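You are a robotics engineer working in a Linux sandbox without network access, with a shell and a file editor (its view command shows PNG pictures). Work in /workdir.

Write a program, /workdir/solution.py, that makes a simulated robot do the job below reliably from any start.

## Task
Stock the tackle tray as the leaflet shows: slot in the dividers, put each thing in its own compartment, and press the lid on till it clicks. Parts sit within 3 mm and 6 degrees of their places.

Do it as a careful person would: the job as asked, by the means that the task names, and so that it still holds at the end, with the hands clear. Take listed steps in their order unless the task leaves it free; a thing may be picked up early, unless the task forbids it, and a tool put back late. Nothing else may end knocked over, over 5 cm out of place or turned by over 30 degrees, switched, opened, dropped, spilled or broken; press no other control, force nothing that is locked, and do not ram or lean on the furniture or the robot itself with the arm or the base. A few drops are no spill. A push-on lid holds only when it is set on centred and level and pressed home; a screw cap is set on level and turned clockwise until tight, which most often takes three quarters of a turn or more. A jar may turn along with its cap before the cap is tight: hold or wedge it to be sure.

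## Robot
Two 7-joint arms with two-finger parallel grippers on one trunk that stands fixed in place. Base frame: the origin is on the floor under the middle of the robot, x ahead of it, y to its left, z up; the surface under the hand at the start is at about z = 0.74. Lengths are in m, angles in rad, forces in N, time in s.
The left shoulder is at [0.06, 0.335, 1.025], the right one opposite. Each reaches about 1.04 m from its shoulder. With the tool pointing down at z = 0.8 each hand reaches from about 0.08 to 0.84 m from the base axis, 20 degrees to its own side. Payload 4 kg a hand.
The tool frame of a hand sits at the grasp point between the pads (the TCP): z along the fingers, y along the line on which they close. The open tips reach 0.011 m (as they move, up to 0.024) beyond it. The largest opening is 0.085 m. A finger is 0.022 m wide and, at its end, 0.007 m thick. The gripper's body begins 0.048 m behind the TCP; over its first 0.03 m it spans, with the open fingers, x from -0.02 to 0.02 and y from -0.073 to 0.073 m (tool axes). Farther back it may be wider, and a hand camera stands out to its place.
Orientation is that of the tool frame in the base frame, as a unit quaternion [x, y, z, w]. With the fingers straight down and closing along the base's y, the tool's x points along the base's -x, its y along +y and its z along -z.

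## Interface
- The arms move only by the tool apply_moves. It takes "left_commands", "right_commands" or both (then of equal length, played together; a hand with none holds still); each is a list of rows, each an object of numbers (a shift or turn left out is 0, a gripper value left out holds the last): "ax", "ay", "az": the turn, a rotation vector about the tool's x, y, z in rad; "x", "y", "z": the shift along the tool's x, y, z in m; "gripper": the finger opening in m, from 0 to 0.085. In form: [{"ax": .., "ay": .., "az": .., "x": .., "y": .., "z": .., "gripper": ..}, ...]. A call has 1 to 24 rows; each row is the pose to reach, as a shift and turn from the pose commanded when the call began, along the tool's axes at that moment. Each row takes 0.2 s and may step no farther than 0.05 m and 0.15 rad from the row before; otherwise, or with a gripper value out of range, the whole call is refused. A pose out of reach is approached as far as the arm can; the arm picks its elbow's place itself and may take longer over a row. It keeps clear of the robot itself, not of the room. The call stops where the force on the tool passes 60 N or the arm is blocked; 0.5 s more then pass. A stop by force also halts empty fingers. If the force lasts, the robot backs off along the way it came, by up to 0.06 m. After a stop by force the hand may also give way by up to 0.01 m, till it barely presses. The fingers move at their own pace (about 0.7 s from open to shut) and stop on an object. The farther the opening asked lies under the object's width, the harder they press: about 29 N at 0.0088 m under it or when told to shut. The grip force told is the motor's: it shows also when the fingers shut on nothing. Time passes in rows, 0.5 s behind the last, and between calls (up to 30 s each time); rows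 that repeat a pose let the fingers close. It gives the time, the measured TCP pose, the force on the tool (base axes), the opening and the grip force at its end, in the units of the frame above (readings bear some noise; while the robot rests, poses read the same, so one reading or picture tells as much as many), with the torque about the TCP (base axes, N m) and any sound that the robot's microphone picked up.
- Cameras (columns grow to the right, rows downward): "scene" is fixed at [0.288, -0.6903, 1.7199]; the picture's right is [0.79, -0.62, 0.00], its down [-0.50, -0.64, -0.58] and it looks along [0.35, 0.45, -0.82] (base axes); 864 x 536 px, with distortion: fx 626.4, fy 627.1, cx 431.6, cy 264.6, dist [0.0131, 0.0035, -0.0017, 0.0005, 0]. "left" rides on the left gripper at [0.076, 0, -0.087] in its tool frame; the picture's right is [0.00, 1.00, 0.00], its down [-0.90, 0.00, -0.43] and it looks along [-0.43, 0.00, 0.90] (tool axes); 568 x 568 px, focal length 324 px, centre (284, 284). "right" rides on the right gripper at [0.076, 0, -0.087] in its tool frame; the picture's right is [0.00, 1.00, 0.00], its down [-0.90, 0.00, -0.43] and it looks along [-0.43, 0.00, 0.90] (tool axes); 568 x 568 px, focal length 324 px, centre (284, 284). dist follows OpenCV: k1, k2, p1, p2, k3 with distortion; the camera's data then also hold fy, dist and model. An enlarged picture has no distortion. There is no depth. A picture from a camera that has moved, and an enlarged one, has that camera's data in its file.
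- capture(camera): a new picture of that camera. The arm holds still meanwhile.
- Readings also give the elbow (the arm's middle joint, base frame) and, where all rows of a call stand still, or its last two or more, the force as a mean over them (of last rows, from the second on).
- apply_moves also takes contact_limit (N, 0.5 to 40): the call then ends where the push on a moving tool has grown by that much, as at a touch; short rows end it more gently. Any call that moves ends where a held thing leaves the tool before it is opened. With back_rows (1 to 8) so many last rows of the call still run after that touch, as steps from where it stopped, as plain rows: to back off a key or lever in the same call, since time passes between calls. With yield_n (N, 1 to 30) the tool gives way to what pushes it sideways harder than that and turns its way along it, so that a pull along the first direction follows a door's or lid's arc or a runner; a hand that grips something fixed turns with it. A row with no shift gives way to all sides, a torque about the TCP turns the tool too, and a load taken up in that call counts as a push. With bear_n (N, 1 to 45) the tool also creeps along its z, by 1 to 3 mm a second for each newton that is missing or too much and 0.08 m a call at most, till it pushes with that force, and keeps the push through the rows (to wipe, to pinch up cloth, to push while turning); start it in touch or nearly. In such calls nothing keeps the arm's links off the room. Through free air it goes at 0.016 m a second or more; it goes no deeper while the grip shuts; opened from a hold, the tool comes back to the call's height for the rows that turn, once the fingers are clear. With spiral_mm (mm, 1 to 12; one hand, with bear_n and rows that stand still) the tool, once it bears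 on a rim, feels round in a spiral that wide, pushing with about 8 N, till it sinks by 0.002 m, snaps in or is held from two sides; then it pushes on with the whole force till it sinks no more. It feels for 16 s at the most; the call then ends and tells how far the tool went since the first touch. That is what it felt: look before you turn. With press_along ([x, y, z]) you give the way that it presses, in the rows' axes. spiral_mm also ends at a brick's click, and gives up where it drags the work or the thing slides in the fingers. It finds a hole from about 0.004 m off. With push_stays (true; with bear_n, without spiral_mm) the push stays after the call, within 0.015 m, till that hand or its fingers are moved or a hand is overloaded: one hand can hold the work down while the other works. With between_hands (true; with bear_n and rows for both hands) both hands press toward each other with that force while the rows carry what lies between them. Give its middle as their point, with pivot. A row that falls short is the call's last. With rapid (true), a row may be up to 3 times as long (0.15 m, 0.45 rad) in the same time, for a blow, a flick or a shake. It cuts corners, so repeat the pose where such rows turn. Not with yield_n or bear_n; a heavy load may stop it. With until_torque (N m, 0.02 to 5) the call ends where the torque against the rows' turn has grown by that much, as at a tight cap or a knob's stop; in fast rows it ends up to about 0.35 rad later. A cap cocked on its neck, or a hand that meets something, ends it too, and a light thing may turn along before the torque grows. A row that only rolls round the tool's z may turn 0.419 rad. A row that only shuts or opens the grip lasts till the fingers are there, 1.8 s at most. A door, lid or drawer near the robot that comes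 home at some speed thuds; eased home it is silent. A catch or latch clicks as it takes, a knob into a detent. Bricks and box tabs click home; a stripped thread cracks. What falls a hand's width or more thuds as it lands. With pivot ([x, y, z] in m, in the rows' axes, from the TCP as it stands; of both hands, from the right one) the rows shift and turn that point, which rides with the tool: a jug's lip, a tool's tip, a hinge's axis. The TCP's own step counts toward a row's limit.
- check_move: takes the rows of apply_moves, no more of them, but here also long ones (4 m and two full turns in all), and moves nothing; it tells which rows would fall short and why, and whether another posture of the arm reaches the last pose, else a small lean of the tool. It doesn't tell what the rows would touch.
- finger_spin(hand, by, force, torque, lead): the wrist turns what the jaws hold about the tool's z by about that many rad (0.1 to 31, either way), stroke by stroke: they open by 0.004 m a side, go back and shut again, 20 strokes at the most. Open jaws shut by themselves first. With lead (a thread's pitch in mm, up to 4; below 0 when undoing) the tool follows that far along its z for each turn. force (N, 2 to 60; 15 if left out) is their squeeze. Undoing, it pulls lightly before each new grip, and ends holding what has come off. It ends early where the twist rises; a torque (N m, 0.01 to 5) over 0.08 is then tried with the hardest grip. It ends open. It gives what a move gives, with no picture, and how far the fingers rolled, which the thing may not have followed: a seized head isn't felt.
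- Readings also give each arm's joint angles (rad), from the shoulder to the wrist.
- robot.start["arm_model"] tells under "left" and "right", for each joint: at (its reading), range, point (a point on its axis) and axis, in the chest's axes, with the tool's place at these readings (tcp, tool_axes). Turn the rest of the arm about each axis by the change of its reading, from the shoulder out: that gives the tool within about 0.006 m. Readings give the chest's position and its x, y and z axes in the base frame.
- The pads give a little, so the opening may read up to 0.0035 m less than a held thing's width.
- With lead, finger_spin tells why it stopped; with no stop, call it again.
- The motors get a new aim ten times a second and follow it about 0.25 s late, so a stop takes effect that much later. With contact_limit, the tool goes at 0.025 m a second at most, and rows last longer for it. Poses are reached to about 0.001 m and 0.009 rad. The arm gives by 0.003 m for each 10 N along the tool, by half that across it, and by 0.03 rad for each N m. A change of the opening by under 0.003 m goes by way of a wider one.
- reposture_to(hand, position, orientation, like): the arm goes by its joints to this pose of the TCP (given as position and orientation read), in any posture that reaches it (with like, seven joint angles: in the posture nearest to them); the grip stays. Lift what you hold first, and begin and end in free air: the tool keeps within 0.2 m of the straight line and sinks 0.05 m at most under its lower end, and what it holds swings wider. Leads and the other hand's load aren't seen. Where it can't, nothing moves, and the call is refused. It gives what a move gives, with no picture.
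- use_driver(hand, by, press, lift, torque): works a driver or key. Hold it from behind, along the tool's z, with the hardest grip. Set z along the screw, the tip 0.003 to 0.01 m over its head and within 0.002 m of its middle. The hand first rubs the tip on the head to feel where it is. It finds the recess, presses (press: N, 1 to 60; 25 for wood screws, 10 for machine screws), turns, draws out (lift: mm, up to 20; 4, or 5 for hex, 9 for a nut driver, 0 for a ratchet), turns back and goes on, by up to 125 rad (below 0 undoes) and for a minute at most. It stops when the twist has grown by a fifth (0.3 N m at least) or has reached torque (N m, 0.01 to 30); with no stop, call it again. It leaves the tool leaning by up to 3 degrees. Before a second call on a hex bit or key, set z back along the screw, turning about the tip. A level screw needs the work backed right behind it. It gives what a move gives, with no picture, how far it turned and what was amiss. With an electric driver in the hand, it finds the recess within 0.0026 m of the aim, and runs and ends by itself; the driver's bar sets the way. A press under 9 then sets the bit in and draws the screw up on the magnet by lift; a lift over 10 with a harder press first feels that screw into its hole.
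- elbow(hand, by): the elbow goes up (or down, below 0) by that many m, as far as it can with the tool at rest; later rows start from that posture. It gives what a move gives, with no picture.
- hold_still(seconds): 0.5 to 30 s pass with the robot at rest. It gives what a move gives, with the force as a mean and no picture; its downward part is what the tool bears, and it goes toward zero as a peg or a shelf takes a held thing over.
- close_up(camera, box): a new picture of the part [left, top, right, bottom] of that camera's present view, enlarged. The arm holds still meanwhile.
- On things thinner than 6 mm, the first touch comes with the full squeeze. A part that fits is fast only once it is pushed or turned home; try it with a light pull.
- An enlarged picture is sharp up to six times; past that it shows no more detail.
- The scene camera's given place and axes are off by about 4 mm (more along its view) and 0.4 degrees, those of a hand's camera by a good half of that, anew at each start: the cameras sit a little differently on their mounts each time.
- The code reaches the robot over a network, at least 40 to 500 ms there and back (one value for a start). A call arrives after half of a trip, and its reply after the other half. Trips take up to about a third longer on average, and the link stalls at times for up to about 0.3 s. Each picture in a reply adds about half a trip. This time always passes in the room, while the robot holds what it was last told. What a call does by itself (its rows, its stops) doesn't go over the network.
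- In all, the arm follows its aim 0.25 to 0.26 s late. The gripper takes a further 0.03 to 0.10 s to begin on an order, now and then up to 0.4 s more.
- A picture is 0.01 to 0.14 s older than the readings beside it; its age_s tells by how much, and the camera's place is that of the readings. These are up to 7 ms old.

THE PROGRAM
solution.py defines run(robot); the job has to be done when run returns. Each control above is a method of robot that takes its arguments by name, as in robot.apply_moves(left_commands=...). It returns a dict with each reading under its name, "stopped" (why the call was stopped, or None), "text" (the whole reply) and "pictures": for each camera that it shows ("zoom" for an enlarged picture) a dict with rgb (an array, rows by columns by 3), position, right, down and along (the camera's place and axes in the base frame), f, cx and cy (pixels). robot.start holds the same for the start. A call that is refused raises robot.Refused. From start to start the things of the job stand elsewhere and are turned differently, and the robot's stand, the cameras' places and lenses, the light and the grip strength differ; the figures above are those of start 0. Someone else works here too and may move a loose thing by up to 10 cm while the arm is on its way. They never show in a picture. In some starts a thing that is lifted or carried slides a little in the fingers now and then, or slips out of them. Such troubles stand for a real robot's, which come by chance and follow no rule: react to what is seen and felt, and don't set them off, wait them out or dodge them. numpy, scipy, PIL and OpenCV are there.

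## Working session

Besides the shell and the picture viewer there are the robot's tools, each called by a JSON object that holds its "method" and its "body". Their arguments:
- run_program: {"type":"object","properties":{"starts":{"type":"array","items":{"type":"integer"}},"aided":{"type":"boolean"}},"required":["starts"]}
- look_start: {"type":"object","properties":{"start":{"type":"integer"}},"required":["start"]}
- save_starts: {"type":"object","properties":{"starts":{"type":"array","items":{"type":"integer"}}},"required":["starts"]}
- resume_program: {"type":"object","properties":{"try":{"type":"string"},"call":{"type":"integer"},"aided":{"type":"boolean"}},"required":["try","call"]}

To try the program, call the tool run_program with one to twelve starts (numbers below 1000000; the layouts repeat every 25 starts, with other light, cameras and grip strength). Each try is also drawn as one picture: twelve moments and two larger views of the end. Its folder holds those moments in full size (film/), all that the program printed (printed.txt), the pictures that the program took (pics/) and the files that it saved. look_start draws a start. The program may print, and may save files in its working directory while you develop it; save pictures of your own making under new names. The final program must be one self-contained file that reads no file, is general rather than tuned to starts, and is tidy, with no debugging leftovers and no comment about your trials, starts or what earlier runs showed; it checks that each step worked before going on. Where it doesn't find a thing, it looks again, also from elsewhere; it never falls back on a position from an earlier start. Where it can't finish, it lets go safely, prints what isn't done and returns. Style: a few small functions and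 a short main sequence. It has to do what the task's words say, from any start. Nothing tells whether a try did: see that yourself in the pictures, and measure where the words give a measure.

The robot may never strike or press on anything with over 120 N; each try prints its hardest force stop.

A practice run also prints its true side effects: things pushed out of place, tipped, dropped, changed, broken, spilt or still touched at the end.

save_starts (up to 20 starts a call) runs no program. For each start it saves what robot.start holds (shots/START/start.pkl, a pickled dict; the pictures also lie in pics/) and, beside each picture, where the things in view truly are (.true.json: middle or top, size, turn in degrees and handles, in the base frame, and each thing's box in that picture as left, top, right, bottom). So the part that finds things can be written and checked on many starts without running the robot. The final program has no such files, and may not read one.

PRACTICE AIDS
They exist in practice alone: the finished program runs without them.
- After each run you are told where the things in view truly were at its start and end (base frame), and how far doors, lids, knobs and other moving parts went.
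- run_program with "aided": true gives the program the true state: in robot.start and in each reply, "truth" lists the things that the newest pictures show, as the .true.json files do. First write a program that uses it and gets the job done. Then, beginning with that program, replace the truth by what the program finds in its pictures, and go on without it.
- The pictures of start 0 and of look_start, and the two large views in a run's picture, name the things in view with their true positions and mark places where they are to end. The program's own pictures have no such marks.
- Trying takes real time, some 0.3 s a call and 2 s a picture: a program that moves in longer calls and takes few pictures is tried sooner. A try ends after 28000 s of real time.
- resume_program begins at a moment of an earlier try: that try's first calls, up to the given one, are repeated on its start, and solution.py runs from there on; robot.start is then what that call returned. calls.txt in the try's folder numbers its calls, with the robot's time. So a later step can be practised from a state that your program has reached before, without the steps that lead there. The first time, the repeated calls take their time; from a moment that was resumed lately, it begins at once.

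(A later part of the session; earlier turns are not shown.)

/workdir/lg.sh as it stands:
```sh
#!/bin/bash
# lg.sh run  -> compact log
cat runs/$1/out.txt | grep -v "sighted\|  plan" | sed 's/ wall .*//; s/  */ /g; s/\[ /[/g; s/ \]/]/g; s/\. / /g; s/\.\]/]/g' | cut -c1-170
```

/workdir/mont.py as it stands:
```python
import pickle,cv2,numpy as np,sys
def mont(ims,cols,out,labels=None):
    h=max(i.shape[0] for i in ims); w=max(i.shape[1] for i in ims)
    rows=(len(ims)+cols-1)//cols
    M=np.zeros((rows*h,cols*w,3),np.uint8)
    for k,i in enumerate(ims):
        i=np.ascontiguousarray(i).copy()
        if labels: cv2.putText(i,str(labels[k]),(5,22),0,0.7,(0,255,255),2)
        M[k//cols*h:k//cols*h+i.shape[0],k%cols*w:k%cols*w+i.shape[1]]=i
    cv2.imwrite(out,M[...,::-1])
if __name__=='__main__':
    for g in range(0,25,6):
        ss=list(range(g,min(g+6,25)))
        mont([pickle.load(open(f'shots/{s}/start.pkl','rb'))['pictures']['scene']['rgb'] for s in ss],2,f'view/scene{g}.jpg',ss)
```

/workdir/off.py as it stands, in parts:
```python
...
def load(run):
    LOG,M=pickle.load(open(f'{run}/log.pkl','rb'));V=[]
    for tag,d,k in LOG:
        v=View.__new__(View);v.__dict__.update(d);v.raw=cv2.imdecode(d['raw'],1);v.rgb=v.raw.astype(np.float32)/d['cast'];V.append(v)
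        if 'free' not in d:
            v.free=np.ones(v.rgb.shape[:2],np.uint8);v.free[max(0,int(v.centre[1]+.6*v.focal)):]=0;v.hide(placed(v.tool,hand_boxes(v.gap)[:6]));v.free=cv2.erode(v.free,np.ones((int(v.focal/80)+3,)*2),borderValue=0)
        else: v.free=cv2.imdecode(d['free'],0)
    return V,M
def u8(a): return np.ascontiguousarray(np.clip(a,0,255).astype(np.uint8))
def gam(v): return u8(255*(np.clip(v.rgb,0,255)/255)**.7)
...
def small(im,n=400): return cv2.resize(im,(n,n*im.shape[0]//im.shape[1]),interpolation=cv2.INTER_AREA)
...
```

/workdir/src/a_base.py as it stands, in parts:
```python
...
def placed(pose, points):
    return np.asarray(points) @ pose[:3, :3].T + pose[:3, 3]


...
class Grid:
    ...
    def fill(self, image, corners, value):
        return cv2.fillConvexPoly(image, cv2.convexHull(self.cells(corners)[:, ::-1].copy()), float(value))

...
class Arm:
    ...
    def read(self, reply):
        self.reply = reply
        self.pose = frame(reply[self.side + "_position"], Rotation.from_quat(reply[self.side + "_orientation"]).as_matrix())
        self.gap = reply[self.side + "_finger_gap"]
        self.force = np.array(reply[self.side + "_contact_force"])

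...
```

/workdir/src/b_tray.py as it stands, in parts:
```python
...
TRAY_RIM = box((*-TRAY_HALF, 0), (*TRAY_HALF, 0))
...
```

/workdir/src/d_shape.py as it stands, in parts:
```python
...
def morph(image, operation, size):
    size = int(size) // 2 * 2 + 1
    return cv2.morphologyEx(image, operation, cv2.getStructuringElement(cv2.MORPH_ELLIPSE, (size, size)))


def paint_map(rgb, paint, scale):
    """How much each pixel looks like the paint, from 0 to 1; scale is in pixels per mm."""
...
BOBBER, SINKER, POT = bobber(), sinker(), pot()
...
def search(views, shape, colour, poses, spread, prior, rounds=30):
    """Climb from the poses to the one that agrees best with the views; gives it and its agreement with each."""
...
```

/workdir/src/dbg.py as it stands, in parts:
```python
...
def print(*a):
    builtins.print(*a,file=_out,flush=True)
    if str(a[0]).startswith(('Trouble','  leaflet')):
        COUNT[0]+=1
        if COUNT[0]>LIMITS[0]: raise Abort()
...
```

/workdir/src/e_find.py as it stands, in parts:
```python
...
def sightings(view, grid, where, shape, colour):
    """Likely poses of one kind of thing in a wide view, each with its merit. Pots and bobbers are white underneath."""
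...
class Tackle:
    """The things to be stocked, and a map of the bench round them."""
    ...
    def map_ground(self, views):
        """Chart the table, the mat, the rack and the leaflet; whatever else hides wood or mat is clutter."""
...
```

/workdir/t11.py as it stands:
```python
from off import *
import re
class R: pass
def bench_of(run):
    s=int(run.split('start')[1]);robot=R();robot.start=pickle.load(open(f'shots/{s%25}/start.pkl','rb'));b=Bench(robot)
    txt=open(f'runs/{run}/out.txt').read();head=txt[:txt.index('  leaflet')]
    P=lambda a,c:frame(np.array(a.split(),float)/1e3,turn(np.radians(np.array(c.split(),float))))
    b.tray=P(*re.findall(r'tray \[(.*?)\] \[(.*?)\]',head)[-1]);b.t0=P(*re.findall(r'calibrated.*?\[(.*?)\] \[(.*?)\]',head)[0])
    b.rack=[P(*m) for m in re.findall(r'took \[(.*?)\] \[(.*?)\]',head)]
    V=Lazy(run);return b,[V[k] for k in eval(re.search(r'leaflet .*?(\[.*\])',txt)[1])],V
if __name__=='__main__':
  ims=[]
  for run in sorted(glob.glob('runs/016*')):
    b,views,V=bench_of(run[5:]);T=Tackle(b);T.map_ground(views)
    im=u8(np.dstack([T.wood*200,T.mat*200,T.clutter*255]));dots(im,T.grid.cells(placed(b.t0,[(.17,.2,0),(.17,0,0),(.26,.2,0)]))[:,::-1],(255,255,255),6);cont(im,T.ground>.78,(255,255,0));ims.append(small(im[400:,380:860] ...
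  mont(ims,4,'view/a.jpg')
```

```bash
cd /workdir && for s in 37 44 47; do echo == $s; ./lg.sh 019_start$s | sed -n '/leaflet/,$p' | sed 's/000000000*[0-9]//g' | cut -c1-150 | head -42; done
```

```text
== 37
 leaflet 0.126 0.20599999999999996 [58, 59, 60, 61]
swivel pot 10 0 t 318
 inspect right [62, 63] [421.1 91.6 762.1] [0.71 0.3 74.29] tilt 1 moved [2.65 3.92 3.4] [0.92 1.12 0.86 1.11]
 move right 0.6 0.047 pick [421 92 789] [-30 0 0] put [573 -244 792] [-90 0 -1]
 track [64] [-0.04 0.2 -0.53 0.04 -0.06 0.19] [0.89 1.07]
 took 32.4 [0.76 -0.12 0.25 -3.35 2.96 4.75] [0.4 -0.8 0.3]
 track [66, 67] [0.24 0.6 -0.75 -0.63 0.33 0.37] [0.81 0.79 0.54 0.66]
 laid [0.08 -0.18 -1.59] [0.7 0.7 0.8] 32.4 []
 released 0.037 0.0371
swivel pot 10 1 t 393
 inspect right [68, 69] [572.9 -244.6 765.6] [-0.23 0.02 -2.78] tilt 0 moved [0.29 -0.34 0.6] [0.95 1.13 0.93 1.16]
 error 0.4 0.2 [0.02 -0.35 0.6 -0.16 0.2 -93.01]
split shot pot 10 0 t 402
 inspect right [70, 71] [481.9 31.6 763.1] [-0.24 -0.69 51.71] tilt 1 moved [0.04 6.05 7.51] [0.65 1 0.43 0.96]
 move right 0.6 0.047 pick [482 32 790] [15 0 0] put [572 -200 792] [-90 0 1]
 track [72] [0.25 -0.2 -0.86 -0.17 -0.24 -0.08] [0.87 0.93]
 took 31.5 [-0.46 -0.4 -1.68 4.23 -1.45 5.09] [0.6 -1 0.5]
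Trouble: what was held slipped out at [419.5 569.4 977.8] [498.9 -88 843.6] t 428.4
split shot pot 10 1 t 428
 inspect right [75, 76] [530.3 -89 770.7] [-33.44 -5.31 -67.85] tilt 32 moved [30.81 -0.66 10.68] [-0.14 0.41 -0.11 0.51]
 leaflet 0.126 0.20599999999999996 [77]
split shot pot 10 2 t 463
 inspect right [78, 79] [487.9 -4.7 773.5] [-2.04 -0.29 69.77] tilt 2 moved [5.69 -13.78 18.21] [0.63 1.06 0.46 1.04]
 move right 0.8 0.047 pick [488 -4 801] [-45 0 0] put [573 -201 792] [-90 0 2]
 track [80] [-0 0.1 -0.08 0.19 0.01 0.17] [0.84 0.99]
 took 32.5 [-0.74 0.27 -0.38 3.05 7.39 5.75] [-0.4 0.4 0.8]
 track [82, 83] [-0.12 0.12 -0.28 1.06 -0.73 0.08] [0.4 0.73 0.41 0.57]
 laid [0.87 -0.06 -1.48] [-0.1 0.3 0.1] 32.5 []
 released 0.037 0.0367
split shot pot 10 3 t 517
 inspect right [84, 85] [573.1 -199.9 764.5] [0.15 0.05 -24.87] tilt 0 moved [0.71 -0.53 -0.53] [0.58 1.02 0.59 0.99]
 error 0.6 0.2 [-0.02 -0.58 -0.53 0.17 -0.09 -115.02]
second sinker 10 0 t 526
 inspect left [86, 87] [532.2 291.5 751.3] [-0.21 0.92 119.85] tilt 1 moved [1.29 -1.31 0.38] [0.52 0.91 0.65 0.82]
 move left 0.8 0.034 pick [532 293 765] [90 0 6] put [572 -153 778] [90 -0 5]
 track [88] [-0.87 0.01 0.25 0.12 -0.07 -0.05] [0.45 0.88]
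 took 20.4 [-0.8 0.78 -0.71 1.45 2.42 -1.79] [1.3 0 0.5]
 track [90, 91] [1.13 -0.13 -0.84 0.05 0.24 0.41] [0.61 0.56 0.74 0.37]
 laid [0.15 0.55 0.58] [0.5 -0.4 -1.7] 20.4 []
 released 0.025 0.025
second sinker 10 1 t 577
 inspect right [92, 93] [571.8 -154.7 765.7] [-0.26 0.25 -43.39] tilt 0 moved [-0.07 -0.23 1.66] [0.49 0.87 0.56 0.89]
== 44
 leaflet 0.172 0.20999999999999994 [57, 58, 59, 60]
swivel pot 10 0 t 295
 inspect right [61, 62] [443.8 -20.5 755.4] [-10.71 -19.74 66.74] tilt 21 moved [-0.07 -0.18 -2.8] [1.01 1.13 0.96 1.16]
 move right 1.9 0.047 pick [435 -21 781] [5 0 -17] put [624 -299 792] [-89 0 4]
 track [63] [-0.09 -0.04 0.6 -0.83 0.75 -0.22] [0.96 1.1]
 took 32.8 [-0.35 0.08 -0.08 5.81 -4.28 4.34] [-0.1 0.1 -0.4]
Trouble: what was held slipped out at [416.9 571.1 979.2] [621.2 -299.7 847.2] t 351.2
swivel pot 10 1 t 351
 inspect right [66, 67] [604.7 -300.3 768.1] [89.29 149.04 -26.08] tilt 162 moved [-16.62 -1.23 8.15] [0.31 0.4 0.35 0.61]
 leaflet 0.172 0.20999999999999994 [68]
swivel pot 10 2 t 378
 inspect right [69, 70] [557.1 -266.1 761.9] [-99.36 146.48 4.96] tilt 176 moved [5.83 -0.85 10.94] [0.51 1.14 0.47 1.17]
split shot pot 10 0 t 390
 inspect right [71, 72] [463.2 53.6 762.1] [0.61 0.65 99.37] tilt 1 moved [2.82 2.7 7.32] [0.49 1.09 0.88 1.03]
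 move right 0.6 0.047 pick [463 54 789] [1 0 0] put [624 -254 792] [-89 0 -1]
 track [73] [-0.25 0.12 -0.09 0.16 0.11 -0.03] [0.7 0.97]
 took 32.0 [-0.14 1.03 0.41 -2.03 5.99 1] [0.6 -0.6 0.1]
Trouble: what was held slipped out at [416.1 571.9 978] [625.7 -253.5 844.2] t 421.2
split shot pot 10 1 t 421
 inspect right [76, 77] [621.7 -257.5 769.7] [-71.71 63.36 -74.1] tilt 87 moved [-4.02 -3.75 9.69] [0.36 1.03 0.25 1.12]
 error 4.9 87.0 [-4.09 2.65 4.69 6.81 -121.17 127.79]
 drag right -0.8 0.0099 [622 -258 811] [-29 0 0] [2.6 4.12 0] 0.0 [0.46 0.41 -0.56] [0.7 0.6 1.1]
 dragged [0.5 0.08 0.2] [-0.3 -0.1 0.4]
split shot pot 10 2 t 457
 inspect right [78, 79] [624.3 -256.6 769.8] [-65.38 60.64 -74.84] tilt 81 moved [2.59 0.94 0.1] [0.3 1.02 0.33 0.97]
 error 3.5 81.2 [-3.45 0.02 4.79 3.73 -115.82 135.05]
 drag right -1.6 0.0165 [626 -257 812] [1 0 0] [-0.02 3.45 0] 0.0 [-0.51 -0.05 -4.36] [0 -0.5 0.7]
 dragged [-0.08 -0.05 0.1] [-0.6 1.6 4.3]
split shot pot 10 3 t 485
 inspect right [80, 81] [610.8 -254.8 768] [-78.58 -34.39 117.71] tilt 68 moved [-13.55 1.82 -1.77] [0.5 0.93 0.53 0.79]
 error 13.6 68.5 [-1.31 13.51 3.03 -65.3 25.96 41.59]
 drag right -0.7 0.0099 [607 -255 811] [91 0 0] [13.49 1.46 0] 0.0 [0.45 -0.58 -2.5] [-0.2 -0.3 -0.2]
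 dragged [0.21 0.04 0.8] [0.6 -0.4 7.2]
split shot pot 10 4 t 513
 inspect right [82, 83] [606.6 -252.9 764.2] [0.08 -0.2 83.52] tilt 0 moved [-4.2 1.9 -3.82] [0.39 0.64 0.42 0.63]
 leaflet 0.172 0.20999999999999994 [84]
 leaflet 0.172 0.20899999999999994 [85, 86, 87, 88, 89, 90, 91, 92]
split shot pot 10 5 t 559
 inspect right [93, 94] [604.8 -208.4 765.4] [177.76 7.81 -9.04] tilt 174 moved [-9.45 0.17 -4.11] [0.4 0.57 0.39 0.58]
 leaflet 0.172 0.20899999999999994 [95]
 leaflet 0.172 0.20899999999999994 [96, 97, 98, 99, 100, 101, 102, 103]
split shot pot 10 6 t 624
== 47
 leaflet 0.163 0.215 [57, 58, 59, 60]
swivel pot 10 0 t 304
 inspect left [61, 62] [496.5 186.3 751.7] [0.26 2.2 143.01] tilt 2 moved [-0.78 -1.02 -0.94] [0.77 1.06 0.77 1.08]
 move right 0.6 0.047 pick [497 187 779] [60 0 0] put [571 -342 792] [-90 0 -2]
 track [63] [-0.06 -0.44 1.15 -0.35 0.06 0.32] [0.66 0.94]
 took 32.3 [-0.85 0.63 -0.26 2.27 -7.92 -1.67] [0.1 0.9 -0.1]
 RIBS [64] [0.57, 0.57, 0.57, 0.33, 0.48, 0.0, 0.48]
Trouble: the tray is not where it was at [630.6 61.5 995.1] [572 -342.5 842.6] t 373.2
swivel pot 10 1 t 373
 released 0.047 0.0469
 inspect left [67, 68] [496.9 187.8 752.1] [-1.18 0.1 51.37] tilt 1 moved [0.42 1.52 0.37] [0.77 1.06 0.76 1.09]
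 move right 0.7 0.047 pick [497 188 779] [90 0 0] put [571 -343 792] [-90 0 -1]
 track [69] [-0.12 -0.09 0.5 0.34 -0.3 0.1] [0.64 0.95]
 took 32.2 [-2.19 -0.3 -0.49 0 2.83 2.48] [0.3 0.6 -0.2]
 RIBS [70] [0.71, 0.71, 0.71, 0.48, 0.5, 0.05, 0.5]
 track [71, 72] [-0.48 -0.38 -0.41 0.11 -0.08 -0.06] [0.59 0.76 0.54 0.62]
 laid [-0.41 -0.07 -2.01] [0.1 0 0.9] 32.2 []
 released 0.037 0.0377
swivel pot 10 2 t 455
 inspect right [73, 74] [569.6 -342.3 765.4] [0.09 0.18 -173.57] tilt 0 moved [-2.13 0.22 0.42] [0.92 1.11 0.91 1.14]
 error 1.9 0.1 [0.44 1.84 0.42 -0.14 -0.05 96.43]
split shot pot 10 0 t 464
 inspect right [75, 76] [391.4 39.2 756.2] [-13.76 156.56 -18.39] tilt 155 moved [21.06 -17.1 -2.34] [-0 0.39 0.03 0.33]
 leaflet 0.163 0.215 [77]
 leaflet 0.163 0.214 [78, 79, 80, 81, 82, 83, 84, 85]
split shot pot 10 1 t 515
 inspect right [86, 87] [706.3 -111.4 786] [-24.14 16.51 -52.01] tilt 28 moved [-2.97 -21.24 27.1] [0.6 0.55 0.54 0.45]
 leaflet 0.163 0.214 [88]
 leaflet 0.163 0.214 [89, 90, 91, 92, 93, 94, 95, 96]
split shot pot 10 2 t 586
 inspect right [97, 98] [551.8 -359.1 768.1] [33.75 71.84 111.78] tilt 65 moved [18.3 2.66 8.92] [0.25 0.51 0.03 0.62]
 leaflet 0.163 0.214 [99]
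 leaflet 0.164 0.214 [100, 101, 102, 103, 104, 105, 106, 107]
split shot pot 10 3 t 658
 inspect right [108, 109] [560 -107.6 784.2] [119.69 81.07 70.74] tilt 125 moved [20.16 -16.53 25.91] [0.51 0.62 0.4 0.56]
 leaflet 0.165 0.214 [110]
 leaflet 0.165 0.214 [111, 112, 113, 114, 115, 116, 117, 118]
split shot pot 10 4 t 729
 inspect right [119, 120] [552.2 -252.9 765.4] [-62.94 -165.94 8.55] tilt 174 moved [-10.4 -0.71 -2.48] [0.39 0.58 0.37 0.58]
 leaflet 0.165 0.214 [121]
 leaflet 0.165 0.214 [122, 123, 124, 125, 126, 127, 128, 129]
split shot pot 10 5 t 799
```

```bash
cd /workdir && for s in 37; do echo == $s; ./lg.sh 019_start$s | sed -n '/leaflet/,$p' | sed 's/000000000*[0-9]//g' | cut -c1-150 | sed -n '43,$p'; done; grep sighted runs/019_start47/out.txt | head -16; python vw.py 400 4 019_start47 57f 58f 75f 77f; cat vw.py
```

```text
== 37
 error 0.4 0.4 [0.08 0.41 1.66 -0.01 0.44 -133.5]
first sinker 10 0 t 590
 inspect right [94, 95] [362.4 85.5 749.4] [0.46 0.12 -60.96] tilt 0 moved [-14.03 -22.33 -8.04] [-0.22 0.31 -0.2 0.47]
 leaflet 0.126 0.20599999999999996 [96]
 leaflet 0.126 0.20299999999999996 [97, 98, 99, 100, 101, 102, 103, 104]
first sinker 10 1 t 641
 inspect right [105, 106] [343.9 -199.2 770] [86.03 22.92 26.04] tilt 88 moved [-31.98 -7.52 13.25] [-0.17 0.26 0.53 0.58]
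 leaflet 0.126 0.20299999999999996 [107]
 leaflet 0.126 0.20299999999999996 [108, 109, 110, 111, 112, 113, 114, 115]
first sinker 10 2 t 706
 inspect right [116, 117] [345.2 -258.7 772.3] [40.31 35.1 -68.4] tilt 50 moved [-33.82 -21.43 15.73] [-0.02 0.17 0.37 0.38]
 leaflet 0.126 0.20299999999999996 [118]
 leaflet 0.127 0.20499999999999996 [119, 120, 121, 122, 123, 124, 125, 126]
first sinker 10 3 t 769
 inspect right [127, 128] [717.1 -7.6 781.3] [80.03 13.4 -0.15] tilt 81 moved [0.52 -13.1 19.05] [0.55 0.75 0.56 0.68]
 move left 14.6 0.034 pick [712 -6 797] [-81 9 -0] put [469 95 770] [-75 0 -57]
Trouble: the fingers took no proper hold at [711.6 -5.6 798.6] [630.2 -423.8 995.8] t 808.6
first sinker 10 4 t 809
 released 0.035 0.0348
 inspect right [131, 132] [707.2 -7.7 786.5] [88.35 -10.99 40.22] tilt 87 moved [-9.85 -0.11 5.19] [0.53 0.82 0.54 0.67]
 move right 13.0 0.034 pick [706 -18 802] [108 -14 -46] put [468 91 773] [120 0 40]
Trouble: the fingers took no proper hold at [638.4 152.1 992.9] [706.5 -17.4 803.3] t 856.5
first sinker 10 5 t 856
 released 0.034 0.034
 inspect right [135, 136] [699.8 -0.8 766.2] [81.79 8.08 11.18] tilt 82 moved [-7.42 6.85 -20.27] [0.23 0.5 0.59 0.55]
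 leaflet 0.132 0.20999999999999996 [137]
 leaflet 0.132 0.20899999999999996 [138, 139, 140, 141, 142, 143, 144, 145]
ABORT
END
  sighted first bobber 0.96 [659.8 101.7 760.8] [0.34 4.13 2.09]
  sighted second bobber 0.93 [417.4 -55.6 755. ] [-2.11 -0.93 80.59]
  sighted yellow crankbait 0.83 [593.6 141.4 755.9] [-23.93  16.58 -57.67]
  sighted pink minnow 0.81 [632.9 -23.8 758. ] [ -4.51  12.25 -45.28]
  sighted blue minnow 0.75 [793.4  11.5 750.1] [128.05  28.06   4.86]
  sighted green crankbait 0.71 [521.6 119.1 756.2] [  1.4   -1.17 161.88]
  sighted swivel pot 0.69 [497.2 187.3 752.7] [ -4.   -12.98 138.25]
  sighted red crankbait 0.64 [714.6 163.3 749.9] [-0.   0.5 96.4]
  sighted first sinker 0.62 [ 406.5 -185.6  754.3] [77.29 13.9   5.15]
  sighted second sinker 0.57 [556.2  50.  753.1] [   0.25   -0.36 -144.52]
  sighted split shot pot 0.48 [370.4  56.3 758.6] [69.11 76.81 67.84]
  sighted split shot pot 0.53 [709.3 -90.1 758.9] [-48.26  65.66 -89.07]
  sighted split shot pot 0.49 [ 533.5 -361.8  759.2] [-78.2  101.12 -41.12]
  sighted split shot pot 0.48 [539.8 -91.  758.3] [ 15.2   37.98 103.95]
  sighted split shot pot 0.54 [ 562.6 -252.2  767.9] [  -9.02  -81.51 -143.58]
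  sighted split shot pot 0.47 [ 536.3 -216.4  758.6] [ -15.59   60.38 -107.74]
# usage: vw.py size cols run k k k [run k k]   (k with 'f' suffix = full frame)
from off import *
n,cols=int(sys.argv[1]),int(sys.argv[2]);ims=[];lab=[]
for a in sys.argv[3:]:
    if '_' in a: V=Lazy(a);continue
    k=int(a.rstrip('f'));N=V.note(k);lab.append(a)
    ims.append(draw(V[k],TH[N[1]].shape,N[3],n,zoom='f' not in a) if N else small(gam(V[k]),n))
mont(ims,cols,'view/a.jpg',lab)
```

View /workdir/view/a.jpg

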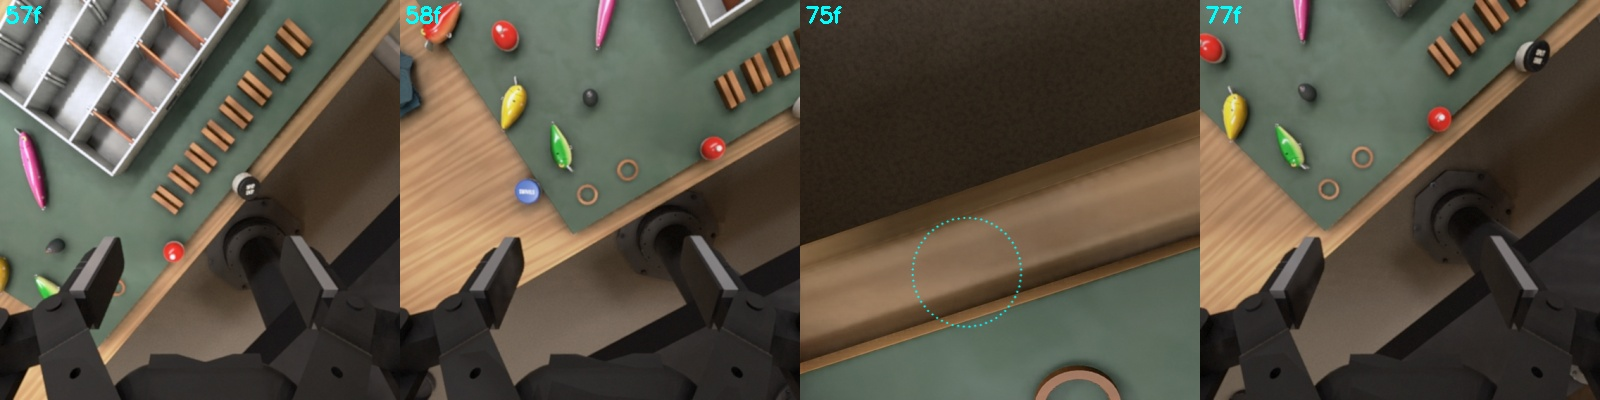

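```bash
cd /workdir && grep sighted runs/019_start37/out.txt | head -18| cut -c1-60; python vw.py 400 4 019_start37 59f 60f 98f 99f 019_start44 69 76f 80f 82f
```

```text
  sighted second bobber 0.96 [587.2 133.  755.5] [ -0.75   0
  sighted first bobber 0.95 [627.2 264.2 758.4] [ -1.76  -0.
  sighted blue minnow 0.86 [719.  145.5 762.9] [-6.31 -1.91 
  sighted swivel pot 0.85 [418.4  87.7 758.7] [ -4.39  39.15
  sighted yellow crankbait 0.85 [657.2 106.8 754.5] [ -4.72 
  sighted split shot pot 0.79 [481.8  25.5 755.6] [-15.61  3
  sighted green crankbait 0.74 [427.  282.4 749.8] [ -3.09 -
  sighted pink minnow 0.7 [781.5 227.1 749.4] [ 28.49  49.55
  sighted red crankbait 0.65 [808.4 132.3 754.4] [-14.4    6
  sighted second sinker 0.56 [530.9 292.9 750.9] [   1.5    
  sighted first sinker 0.54 [376.5 107.8 757.4] [-94.93  18.
  sighted split shot pot 0.65 [482.3   9.1 755.3] [ -18.26 -
  sighted first sinker 0.59 [ 375.9 -191.7  756.8] [-120.32 
  sighted first sinker 0.57 [ 379.  -237.2  756.5] [158.18 -
  sighted first sinker 0.54 [716.5   5.5 762.3] [162.97  -7.
```

View /workdir/view/a.jpg

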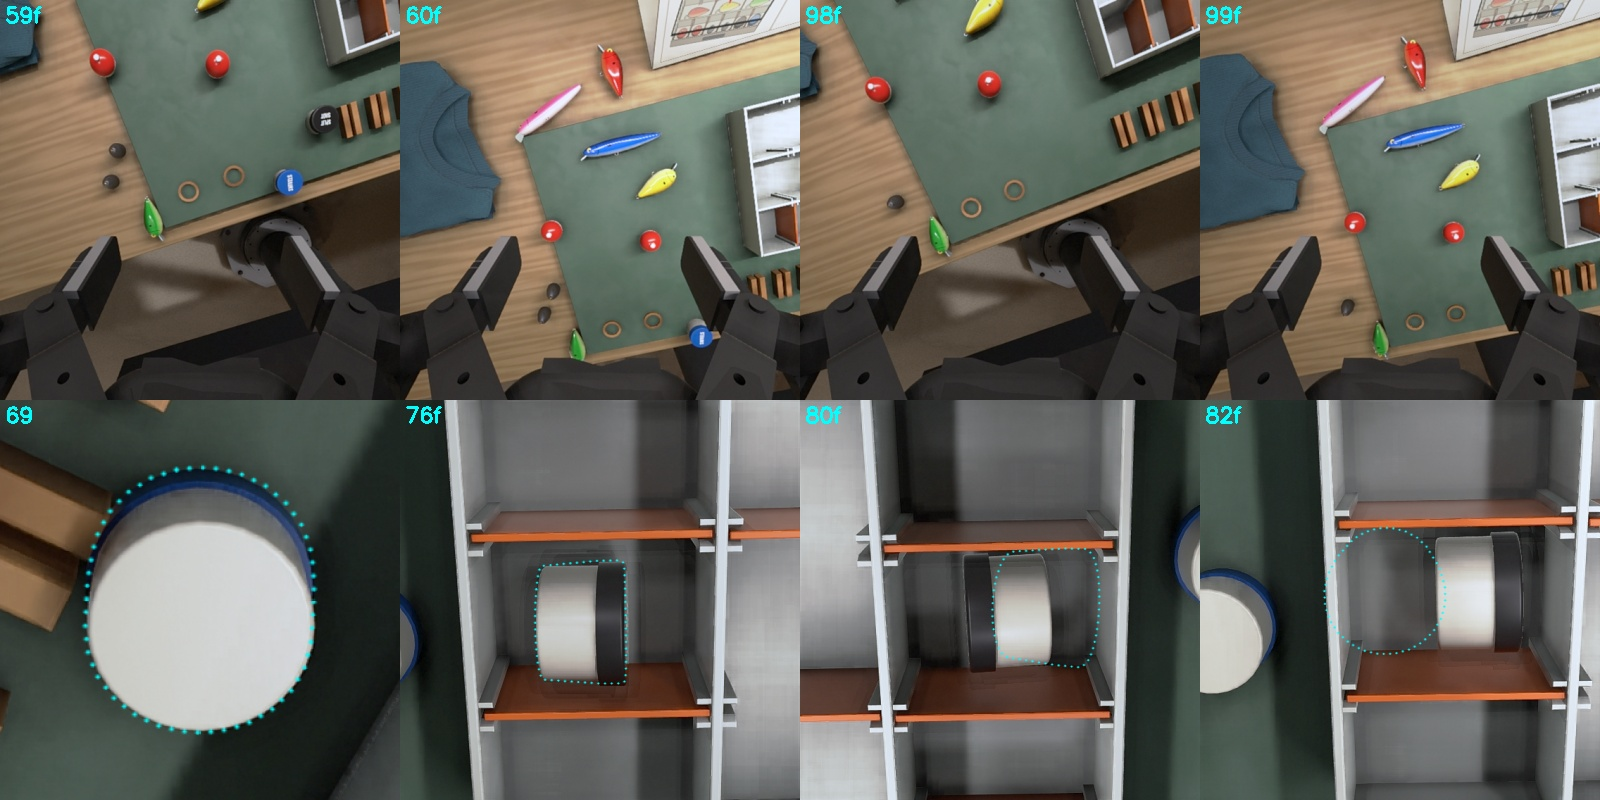

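```bash
cd /workdir && cat > t14.py <<'EOF'
import glob,re,numpy as np
from collections import Counter
n=Counter();sl=Counter()
for r in sorted(glob.glob('runs/01[569]*')):
    L=open(r+'/out.txt').read().split('\n');name=None;ev=[];k=0
    for i,l in enumerate(L):
        m=re.match(r'(divider|lid|\w+ [a-z ]+) ?',l)
        if m and not l.startswith(('Trouble','Not','The')): name=m[1].split()[-1]
        if l.startswith('  took') or l.startswith('  handle'): n[name]+=1;k+=1
        if 'slipped' in l and not L[i-1].startswith(('  slid','  drag')): sl[name]+=1;ev.append(f'{k}:{name}:SLIP')
        v=None
        if l.startswith('  in hand'): v=np.array(re.search(r'\[(.*?)\]',l)[1].split(),float);v[3:]*=.0573
        if re.match(r'  track \[\d+, \d+\]',l): v=np.array(re.findall(r'\[(.*?)\]',l)[1].split(),float)
        if v is not None and (np.linalg.norm(v[:3])>2.6 or np.linalg.norm(v[3:])>6): ev.append(f'{k}:{name}:{v[:3].round(0).astype(int).tolist()}/{np.linalg.norm(v[3:]):.0f}'.replace(' ',''))
    print(r[5:],k,*ev[:9])
print(n,sl)
EOF
python t14.py
```

```text
015_start28 0
015_start29 0
015_start30 0
015_start33 0
015_start35 0
015_start41 0
015_start44 0
015_start47 0
015_start48 0
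015_start51 0
015_start52 0
015_start67 0
016_start28 21 2:divider:[3,0,1]/1 7:divider:[2,0,1]/0
016_start33 24 1:divider:[3,0,0]/0 5:divider:[2,0,2]/0 7:divider:SLIP 8:divider:SLIP 20:sinker:SLIP 22:sinker:SLIP
016_start35 25 3:divider:[2,0,1]/0 8:divider:[3,0,0]/0
016_start41 21 1:divider:[0,0,-4]/1 6:divider:[2,0,2]/0 16:sinker:[-2,-1,-2]/1 19:sinker:[2,-1,-2]/1
016_start44 15 8:divider:SLIP 10:pot:SLIP
016_start47 22 2:divider:SLIP 6:divider:[3,0,2]/0 7:divider:[4,0,0]/0 15:bobber:[-1,2,5]/1 15:bobber:[0,1,5]/1 15:bobber:[-1,2,4]/1 16:bobber:[1,-2,4]/0 16:bobber:[0,-1,4]/1 16:bobber:[1,-2,4]/1
016_start51 10 7:divider:[-2,0,2]/0
016_start52 9 1:divider:SLIP 6:divider:[-3,0,0]/0 9:crankbait:SLIP
019_start28 22 1:divider:[3,0,2]/0 4:divider:[3,0,1]/0
019_start29 32 2:divider:[3,0,0]/0
019_start31 25 6:divider:[3,0,0]/0 11:pot:SLIP
019_start33 31 4:divider:[2,0,1]/0 11:sinker:SLIP
019_start34 23 3:divider:[3,0,0]/1 6:divider:[1,0,-3]/1 7:divider:SLIP 9:divider:[3,0,0]/0
019_start35 24 6:divider:[3,0,0]/0
019_start37 12 8:divider:[3,0,1]/0 10:pot:SLIP
019_start41 8 4:divider:SLIP
019_start44 10 2:divider:[3,0,2]/0 7:divider:[1,0,2]/1 8:divider:[-3,0,1]/0 9:pot:SLIP 10:pot:SLIP
019_start47 10 4:divider:[4,0,1]/0
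019_start51 43 5:divider:SLIP 13:sinker:[1,-2,-1]/1 23:minnow:SLIP
019_start52 33 6:divider:[-3,0,0]/0
Counter({'divider': 167, 'crankbait': 60, 'minnow': 54, 'sinker': 48, 'pot': 39, 'bobber': 33, 'inf': 13, 'lid': 6}) Counter({'divider': 8, 'pot': 5, 'sinker': 3, 'crankbait': 1, 'minnow': 1})
```

```bash
cd /workdir && ./lg.sh 019_start51 | sed -n '/green crankbait 10 0/,$p' | sed 's/000000000*[0-9]//g' | grep -v "  track\|released\|  took\|  short" | cut -c1-140 | awk '/^(green|pink|blue)/{p=1} /^(yellow|red|first|second|split|swivel)/{p=0} p' | head -75
```

```text
green crankbait 10 0 t 891
 inspect left [119, 120] [920.3 92.4 748.8] [0.18 0.46 -95.84] tilt 0 moved [1.04 -0.64 -2.33] [0.6 0.94 0.53 0.9]
pink minnow 10 0 t 1343
 inspect left [165, 166] [810 41.2 758.8] [-3.25 -0.68 -22.42] tilt 3 moved [5.94 -5.83 10.28] [0.63 1.03 0.86 0.95]
 move left 6.4 0.033 pick [808 42 777] [-22 0 -23] put [602 25 776] [90 3 -23]
 track [167] [0.31 0.57 0.09 0.09 0.16 -0.08] [0.87 1.03]
 took 18.7 [-0.57 1.37 -0.94 1.19 2.03 1.9] [0.1 0.5 0.4]
Trouble: what was held slipped out at [603.4 24.6 794.8] [708.9 -475.9 986.1] t 1380.4
pink minnow 10 1 t 1380
 inspect right [170, 171] [633.3 17.6 759.8] [-7.72 15.74 -102.99] tilt 15 moved [30.83 -10.3 -0.21] [0.72 0.95 0.7 0.97]
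 move right 7.5 0.033 pick [634 12 778] [76 6 -6] put [604 32 776] [-90 -9 0]
 track [172] [-0.33 0.35 -0.1 -0.02 -0.02 0.32] [0.66 0.92]
 took 18.3 [-1.21 -0.56 0.95 3.7 1.54 3.73] [0 0.7 -0.9]
 staged False [0.42 -0.45 3.91] [0.2 -0.5 0.9] 18.3 []
pink minnow 10 2 t 1436
 inspect right [173, 174] [598.4 32.9 757.7] [-121.55 118.95 -14.78] tilt 166 moved [-3.35 6.64 -5.05] [0.9 1.02 0.85 0.99]
blue minnow 10 0 t 1447
 inspect left [175, 176] [854.3 137.9 755.8] [3.61 -0.98 -85.11] tilt 3 moved [1.44 -7.59 6.21] [0.75 1 0.95 1]
green crankbait 25 0 t 1582
 inspect left [188, 189] [920 92.6 749.3] [0.44 0.22 -96.37] tilt 0 moved [-0.3 0.2 0.49] [0.59 0.93 0.52 0.9]
pink minnow 25 0 t 1601
 inspect right [190, 191] [598.3 33 758.5] [-121.78 119.32 -12.73] tilt 168 moved [-0.17 0.11 0.77] [0.9 1 0.84 1.01]
blue minnow 25 0 t 1621
 inspect left [192, 193] [853.9 137.8 756.8] [0.89 -1.32 -86.75] tilt 1 moved [-0.39 -0.09 0.96] [0.8 0.99 0.86 0.99]
 move left 13.5 0.033 pick [849 147 774] [-72 3 -57] put [538 -11 775] [60 0 -57]
 track [194] [0.11 -0.62 0.27 0.04 -0.34 0.3] [0.65 1]
 took 18.3 [0.05 0.35 -0.81 -2.25 -5.52 2.49] [0 -0.2 1.7]
 staged False [0.55 -0.87 -1] [0.7 0.1 1.5] 18.3 []
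blue minnow 25 1 t 1672
 inspect right [195, 196] [544.7 -3 756.8] [3.64 -1.44 61.5] tilt 4 moved [0.76 -0.59 0.14] [0.75 1.04 0.74 1.06]
 move right 6.4 0.033 pick [547 0 774] [61 0 0] put [544 2 776] [90 -3 0]
 track [197] [-1.04 0.25 0.67 -0.13 0.05 -0.1] [0.74 0.98]
 took 17.9 [1.83 -0.02 -0.6 7.21 -0.37 -0.46] [-0.7 -0.4 -0.8]
 staged False [0.49 -0.25 -0.38] [-0.1 0 0.3] 17.9 []
blue minnow 25 2 t 1711
 inspect right [198, 199] [545.9 -6.3 759.8] [1.33 1.26 89.1] tilt 2 moved [0.08 -1.77 2.76] [0.8 1.06 0.67 1.09]
 move right 7.1 0.033 pick [547 -2 777] [89 3 -0] put [545 2 775] [90 0 0]
 track [200] [-0.38 -0.06 -0.09 0.05 0.29 0.14] [0.7 1.06]
 took 18.6 [0.61 0.47 0.4 -3.26 9.7 6.73] [1.4 -0.1 1.5]
 staged False [0.62 -0.65 1.58] [-0.6 -0.7 0.6] 18.6 []
blue minnow 25 3 t 1748
 inspect right [201, 202] [545.8 -3.8 760] [0.7 0.1 89.35] tilt 1 moved [-0.1 0.14 -0.23] [0.78 1.05 0.66 1.11]
 move right 9.0 0.033 pick [546 0 777] [89 0 0] put [545 2 775] [90 0 0]
 track [203] [0.7 -0.86 0.47 -0.02 0.29 -0.09] [0.7 1.07]
 took 18.5 [-0.67 -1.61 -0.73 0.03 5.66 5.57] [-0.4 0.6 0.3]
 staged False [0.12 0.55 3.19] [-1.3 -0.5 -0.8] 18.5 []
blue minnow 25 4 t 1784
 inspect right [204, 205] [545.3 -1.7 758.8] [3.59 0.72 90.13] tilt 3 moved [-0.07 -0.39 -1.88] [0.75 1.07 0.69 1.09]
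 move right 11.7 0.033 pick [546 2 776] [90 3 0] put [545 2 775] [90 0 0]
 track [206] [0.33 -0.27 0.33 0.18 0.14 -0.39] [0.69 1.05]
 took 18.8 [-0.49 0.75 -0.93 2.35 4.17 -5.23] [0.9 -0.2 1]
 staged False [-0.38 -0.05 1.84] [0 -0.5 1.5] 18.8 []
blue minnow 25 5 t 1820
 inspect right [207, 208] [545.5 -2.6 759.3] [3.76 1.51 89.57] tilt 4 moved [0.52 -0.59 0.4] [0.78 1.05 0.69 1.09]
 move right 13.6 0.033 pick [546 1 776] [90 3 -0] put [545 2 775] [90 0 0]
 track [209] [0.69 -0.26 0.25 -0.03 0.38 -0.45] [0.7 1.05]
 took 18.9 [0.03 0.6 -1.48 -1.93 -2.92 3.72] [0.2 -0.3 0.4]
 staged False [0.52 0.15 2.62] [-0.2 -0.7 0.1] 18.9 []
blue minnow 25 6 t 1858
 inspect right [210, 211] [545.7 -2 759.2] [4.73 2.94 89.82] tilt 5 moved [-0.02 0.16 -0.03] [0.78 1.07 0.69 1.09]
green crankbait inf 0 t 1870
 inspect left [212, 213] [919.9 92.8 749.1] [-0.12 -0.04 -96.32] tilt 0 moved [-0.05 0.24 -0.12] [0.61 0.92 0.56 0.92]
 drag left 7.5 0.0182 [906 84 778] [-21 -0 -34] [25 0 0] 0.0 [1.44 -0.86 5.73] [-0.5 -0.4 0.3]
 dragged [0.5 -0.3 2.1] [1 1.7 9]
green crankbait inf 1 t 1910
 short ['left hand out of reach, approached as far as the arm can: row 1 (row 1: joint 4 at its end (1 is at the shoulder); short by 0.012 m
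Trouble: the left arm fell short at [927.9 82.7 838.9] [708 -473.8 987.9] t 1911.6
green crankbait inf 2 t 1912
 inspect left [216, 217] [933.9 91.1 748.7] [-0.69 -0.44 -94.94] tilt 1 moved [13.97 -1.66 -0.47] [0.59 0.88 0.55 0.91]
 drag left 9.1 0.0182 [920 87 776] [-35 0 -40] [24.52 4.88 0] 0.0 [0.9 -0.64 7.3] [-0.6 -0.2 1.1]
green crankbait inf 3 t 1962
 inspect left [218, 219] [933.8 91.1 748.4] [-0.2 0.16 -94.18] tilt 0 moved [-0.05 -0.05 -0.23] [0.56 0.93 0.6 0.89]
 drag left 9.1 0.0182 [920 86 776] [-34 0 -40] [24.52 4.88 0] 0.0 [2.09 -1.4 7.2] [-0.5 0 0.4]
green crankbait inf 4 t 1989
 inspect left [220, 221] [933.2 91.4 749.4] [-0.01 0.66 -93.72] tilt 1 moved [-0.62 0.29 0.98] [0.54 0.9 0.6 0.9]
```

```bash
cd /workdir && ./lg.sh 019_start52 | grep -B3 -A4 BLOCKED | cut -c1-150; echo; ./lg.sh 019_start35 | grep -B4 -A8 "fingers met" | cut -c1-150; ./lg.sh 019_start29 | grep -B4 -A3 "has moved" | cut -c1-150
```

```text
divider 0 1
 took [569.8 -175.8 767] [0 0 0.09] 1.9 [0.52 0.55 0.58 4 0 1.5]
 in hand [-0.04 -0.07 1.14 1.21 -0.4 0.82] 82.0 tray [739.1 -229.5 790] [0 0 -0.04]
 BLOCKED [-4.67 1.37 38.56] []
 in hand [-0.65 -0.06 -0.53 1.82 -1.47 0.67] 78.0 tray [739 -229.6 790] [0 0 -0.07]
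 seat [-0.31 -0.04 0.03] []
 released 0.012 0.0119
 check 29 [0.36 -0.19 0 0 0 -4.59]
divider -1 0
 took [569.3 -248 767] [0 0 0.15] 1.9 [0.1 0.53 -0.82 -0.01 6 2.61]
 in hand [0.06 -0.08 -0.03 3.62 0.03 3.81] 80.0 tray [738.6 -229.2 790] [0 0 -0.04]
 BLOCKED [-6.32 2.42 38.89] []
 in hand [0.28 -0.09 -0.65 3.05 0.12 3.42] 80.0 tray [739.1 -229.2 790] [0 0 -0.03]
 seat [0.19 -0.34 0.04] []
 released 0.012 0.0119
 check 38 [0.09 -0.15 0 0 0 -7.72]

pink minnow 10 2 t 1126
 inspect right [143, 144] [689.1 -200.9 761.9] [-114.73 -112.25 22.35] tilt 156 moved [-0.39 -0.24 -0.33] [0.84 0.93 0.88 0.95]
 error 0.8 156.1 [0.05 0.81 -0.33 -156.14 1.07 -2.09]
 move right 48.7 0.027 pick [688 -197 781] [88 -6 0] put [506 81 777] [90 11 0]
Trouble: the fingers met something at [630.9 163 994.1] [685.8 -195.5 808.2] t 1144.2
pink minnow 10 3 t 1144
 inspect right [147, 148] [686.8 -200.6 762.6] [3.35 -0.61 87.32] tilt 3 moved [-2.33 0.31 0.75] [0.82 0.96 0.83 0.95]
 error 2.1 3.7 [0.91 1.87 0.42 1.77 -2.53 -1.95]
blue minnow 10 0 t 1173
 inspect right [149, 150] [726.4 98.1 759.2] [0.43 -0.87 -124.37] tilt 1 moved [0.54 3.4 2.42] [0.72 1.07 0.89 0.99]
 move left 2.8 0.033 pick [721 91 777] [-124 0 17] put [690 -58 780] [89 -1 17]
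 track [151] [-0.39 -0.41 0.11 0.17 0.4 -0.17] [0.55 0.98]
 took 18.4 [0.43 1.43 -0.22 -4.42 7.26 0] [-0.6 0.4 -0.2]
pink minnow 10 1 t 1442
 inspect right [167, 168] [595 -22.8 759.1] [0.28 -0.26 60.14] tilt 0 moved [-0.37 -0.29 -2.43] [0.78 1.06 0.8 1.01]
 move right 2.0 0.033 pick [595 -19 777] [60 -6 0] put [786 -298 780] [90 -6 0]
 track [169] [0.17 0.05 -0.24 0.11 -0.09 0.2] [-0.56 0.09]
Trouble: the pink minnow has moved at [423.7 569.7 977.1] [593 -16.8 806] t 1468.7
pink minnow 10 2 t 1469
 inspect right [172, 173] [635.3 -28.4 780.4] [6.09 39.35 23.35] tilt 40 moved [40.39 -5.53 21.24] [0.4 1.02 -0.06 0.28]
 leaflet 0.15600000000000003 0.19699999999999998 [174]
```

```bash
cd /workdir && cat > t15.py <<'EOF'
from off import *
st=pickle.load(open('shots/1/start.pkl','rb'));M=st['arm_model']
if __name__=='__main__': print(M['right'])
EOF
python t15.py; grep -h "  short" runs/019*/out.txt | sed 's/.*row [0-9]*: //; s/(1 is at the shoulder)//' | sort | uniq | awk 'NR%4==0' | cut -c1-150; python - <<'EOF'
import json,glob
for s in range(25):
    T=json.load(open(glob.glob(f'/workdir/shots/{s}/pics/*scene*.true.json')[0]))
    T=T if isinstance(T,list) else T['things']
    d=[t for t in T if t['name']=='divider'];print(s,round(d[0]['middle'][0]+.17,2),round((d[0]['middle'][1]+d[-1]['middle'][1])/2,2),end=' | ')
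EOF
```

```text
{'at': [-0.41033, 0.55746, -1.1013, 1.4214, 0.4948, 1.45875, 2.46004], 'range': [[-3.05433, 3.05433], [-2.19911, 2.19911], [-3.05433, 3.05433], [0.03491, 2.53073], [-3.05433, 3.05433], [-2.04204, 2.04204], [-3.05433, 3.05433]], 'point': [[0.06, -0.33, -0.1284], [0.0579, -0.3349, 0.0], [0.1574, -0.3852, 0.1785], [0.2562, -0.425, 0.3601], [0.4138, -0.29, 0.3401], [0.4955, -0.2235, 0.3284], [0.4956, -0.2233, 0.1609]], 'axis': [[0.0, 0.0, 1.0], [0.3989, 0.917, 0.0], [-0.4851, 0.211, -0.8486], [-0.5136, 0.7167, 0.4718], [-0.7721, -0.6259, 0.1103], [-0.6297, 0.7768, -0.0002], [-0.0012, -0.0008, 1.0]], 'slides': [False, False, False, False, False, False, False], 'tcp': [0.4958, -0.2232, 0.0189], 'tool_axes': [[-1.0, 0.0003, -0.0012], [0.0003, 1.0, 0.0008], [0.0012, 0.0008, -1.0]]}
joint 4 at its end ; short by 0.005 m and 0.052 rad)'] [0.557, 1.377, 1.206, 0.033, -1.073, 1.745, -1.112]
joint 4 at its end ; short by 0.005 m and 0.07 rad)'] [0.543, 1.377, 0.232, 0.037, -0.148, 1.716, -0.915]
joint 4 at its end ; short by 0.007 m and 0.0 rad)'] [0.529, 1.375, 1.368, 0.042, -1.421, 1.716, -2.066]
joint 4 at its end ; short by 0.009 m and 0.122 rad)'] [0.539, 1.381, 1.196, 0.031, -1.005, 1.763, -1.47]
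joint 4 at its end ; short by 0.012 m and 0.0 rad)'] [0.391, 1.374, 1.129, 0.044, -1.084, 1.597, -1.906]
joint 4 at its end ; short by 0.012 m and 0.0 rad)'] [0.571, 1.374, 1.309, 0.04, -1.264, 1.724, -2.091]
joint 4 at its end ; short by 0.018 m and 0.0 rad)'] [0.4, 1.375, 1.211, 0.042, -1.143, 1.618, 1.232]
joint 4 at its end ; short by 0.035 m and 0.0 rad)'] [0.52, 1.374, 1.382, 0.063, -1.452, 1.703, -2.033]Traceback (most recent call last):
  File "<stdin>", line 5, in <module>
KeyError: 'middle'
```

```bash
cd /workdir && cat > t16.py <<'EOF'
from t11 import *
import off,io,contextlib
ims=[]
for run in sys.argv[1:]:
    b,views,V=bench_of(run);T=Tackle(b);T.map_ground(views)
    extent = morph(T.mat, cv2.MORPH_DILATE, 100) | morph(T.wood, cv2.MORPH_DILATE, 50)
    tray = T.grid.fill(np.zeros_like(extent), placed(b.tray, 1.15 * TRAY_RIM), 1)
    for v in views:
        for sh in (SINKER,POT): print(v.n,sh is POT,[(round(float(m),2),*(p[:2,3]*1e3).round().astype(int).tolist()) for m,p in sightings(v,T.grid,extent>tray,sh,'lead')])
    for v in views[:2]: ims+=[small(gam(v),400),small(np.dstack([u8(255*paint_map(v.rgb,'lead',1))]*3),400)]
mont(ims,4,'view/a.jpg')
EOF
python t16.py 019_start37 019_start47 | tr -d ' '
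```

```text
leaflet0.1260.20599999999999996[58,59,60,61]
58False[(0.53,486,30),(0.51,377,-14),(0.56,374,-55),(0.35,298,-5),(0.16,413,75),(0.32,303,-7)]
58True[(0.63,483,37),(0.42,368,-19),(0.45,366,-92),(0.28,279,-24),(0.17,300,121),(0.31,346,35)]
59False[(0.52,532,293),(0.65,488,23),(0.49,497,318),(0.52,370,160),(0.54,377,108),(0.37,325,190)]
59True[(0.79,482,26),(0.5,373,113),(0.16,527,284),(0.13,498,305),(0.09,664,378),(0.17,473,-63),(0.5,299,164),(0.27,345,100)]
60False[(0.5,494,319),(0.56,530,293),(0.35,805,75),(0.27,767,247),(0.16,428,99),(0.06,572,152)]
60True[(0.13,512,313),(0.43,809,72),(0.2,530,283),(0.47,810,2),(0.29,768,240),(0.2,579,136),(0.4,811,72),(0.28,768,239)]
61False[(0.29,480,26),(0.3,813,78),(0.24,766,248),(0.46,906,102),(0.35,832,-161),(0.39,812,13)]
61True[(0.24,473,32),(0.5,904,108),(0.41,821,-154),(0.44,823,76),(0.36,817,-201),(0.41,815,14),(0.47,528,-10),(0.47,534,-164)]
leaflet0.163000000000000030.21499999999999997[57,58,59,60]
57False[(0.52,555,55),(0.61,408,-185),(0.16,260,-67),(0.19,358,-87),(0.46,369,-133),(0.11,463,-341)]
57True[(0.23,281,-86),(0.18,547,54),(0.3,370,-91),(0.61,398,-185),(0.44,363,-134),(0.04,459,41),(0.61,398,-185)]
58False[(0.57,557,50),(0.24,376,100),(0.44,374,28),(0.35,311,58),(0.14,662,251),(0.12,673,268)]
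58True[(0.17,550,56),(0.49,370,56),(0.32,377,88),(0.12,672,255),(0.3,497,189),(-0.02,406,237)]
59False[(0.56,548,50),(0.52,786,101),(0.04,509,175),(0.25,805,-26),(0.35,814,-89),(0.25,853,-24)]
59True[(0.14,547,50),(0.37,806,-34),(0.15,776,101),(0.42,803,-95),(0.25,803,-162),(0.21,851,-31),(0.38,807,-28),(0.3,657,-40)]
60False[(0.54,785,102),(0.27,550,52),(0.29,804,-27),(0.33,824,-272),(0.21,805,10),(0.32,824,-234)]
60True[(0.37,811,-269),(0.44,807,-234),(0.19,775,96),(0.48,903,-4),(0.39,806,-32),(0.34,991,24),(0.34,533,-263),(0.32,811,-308)]
```

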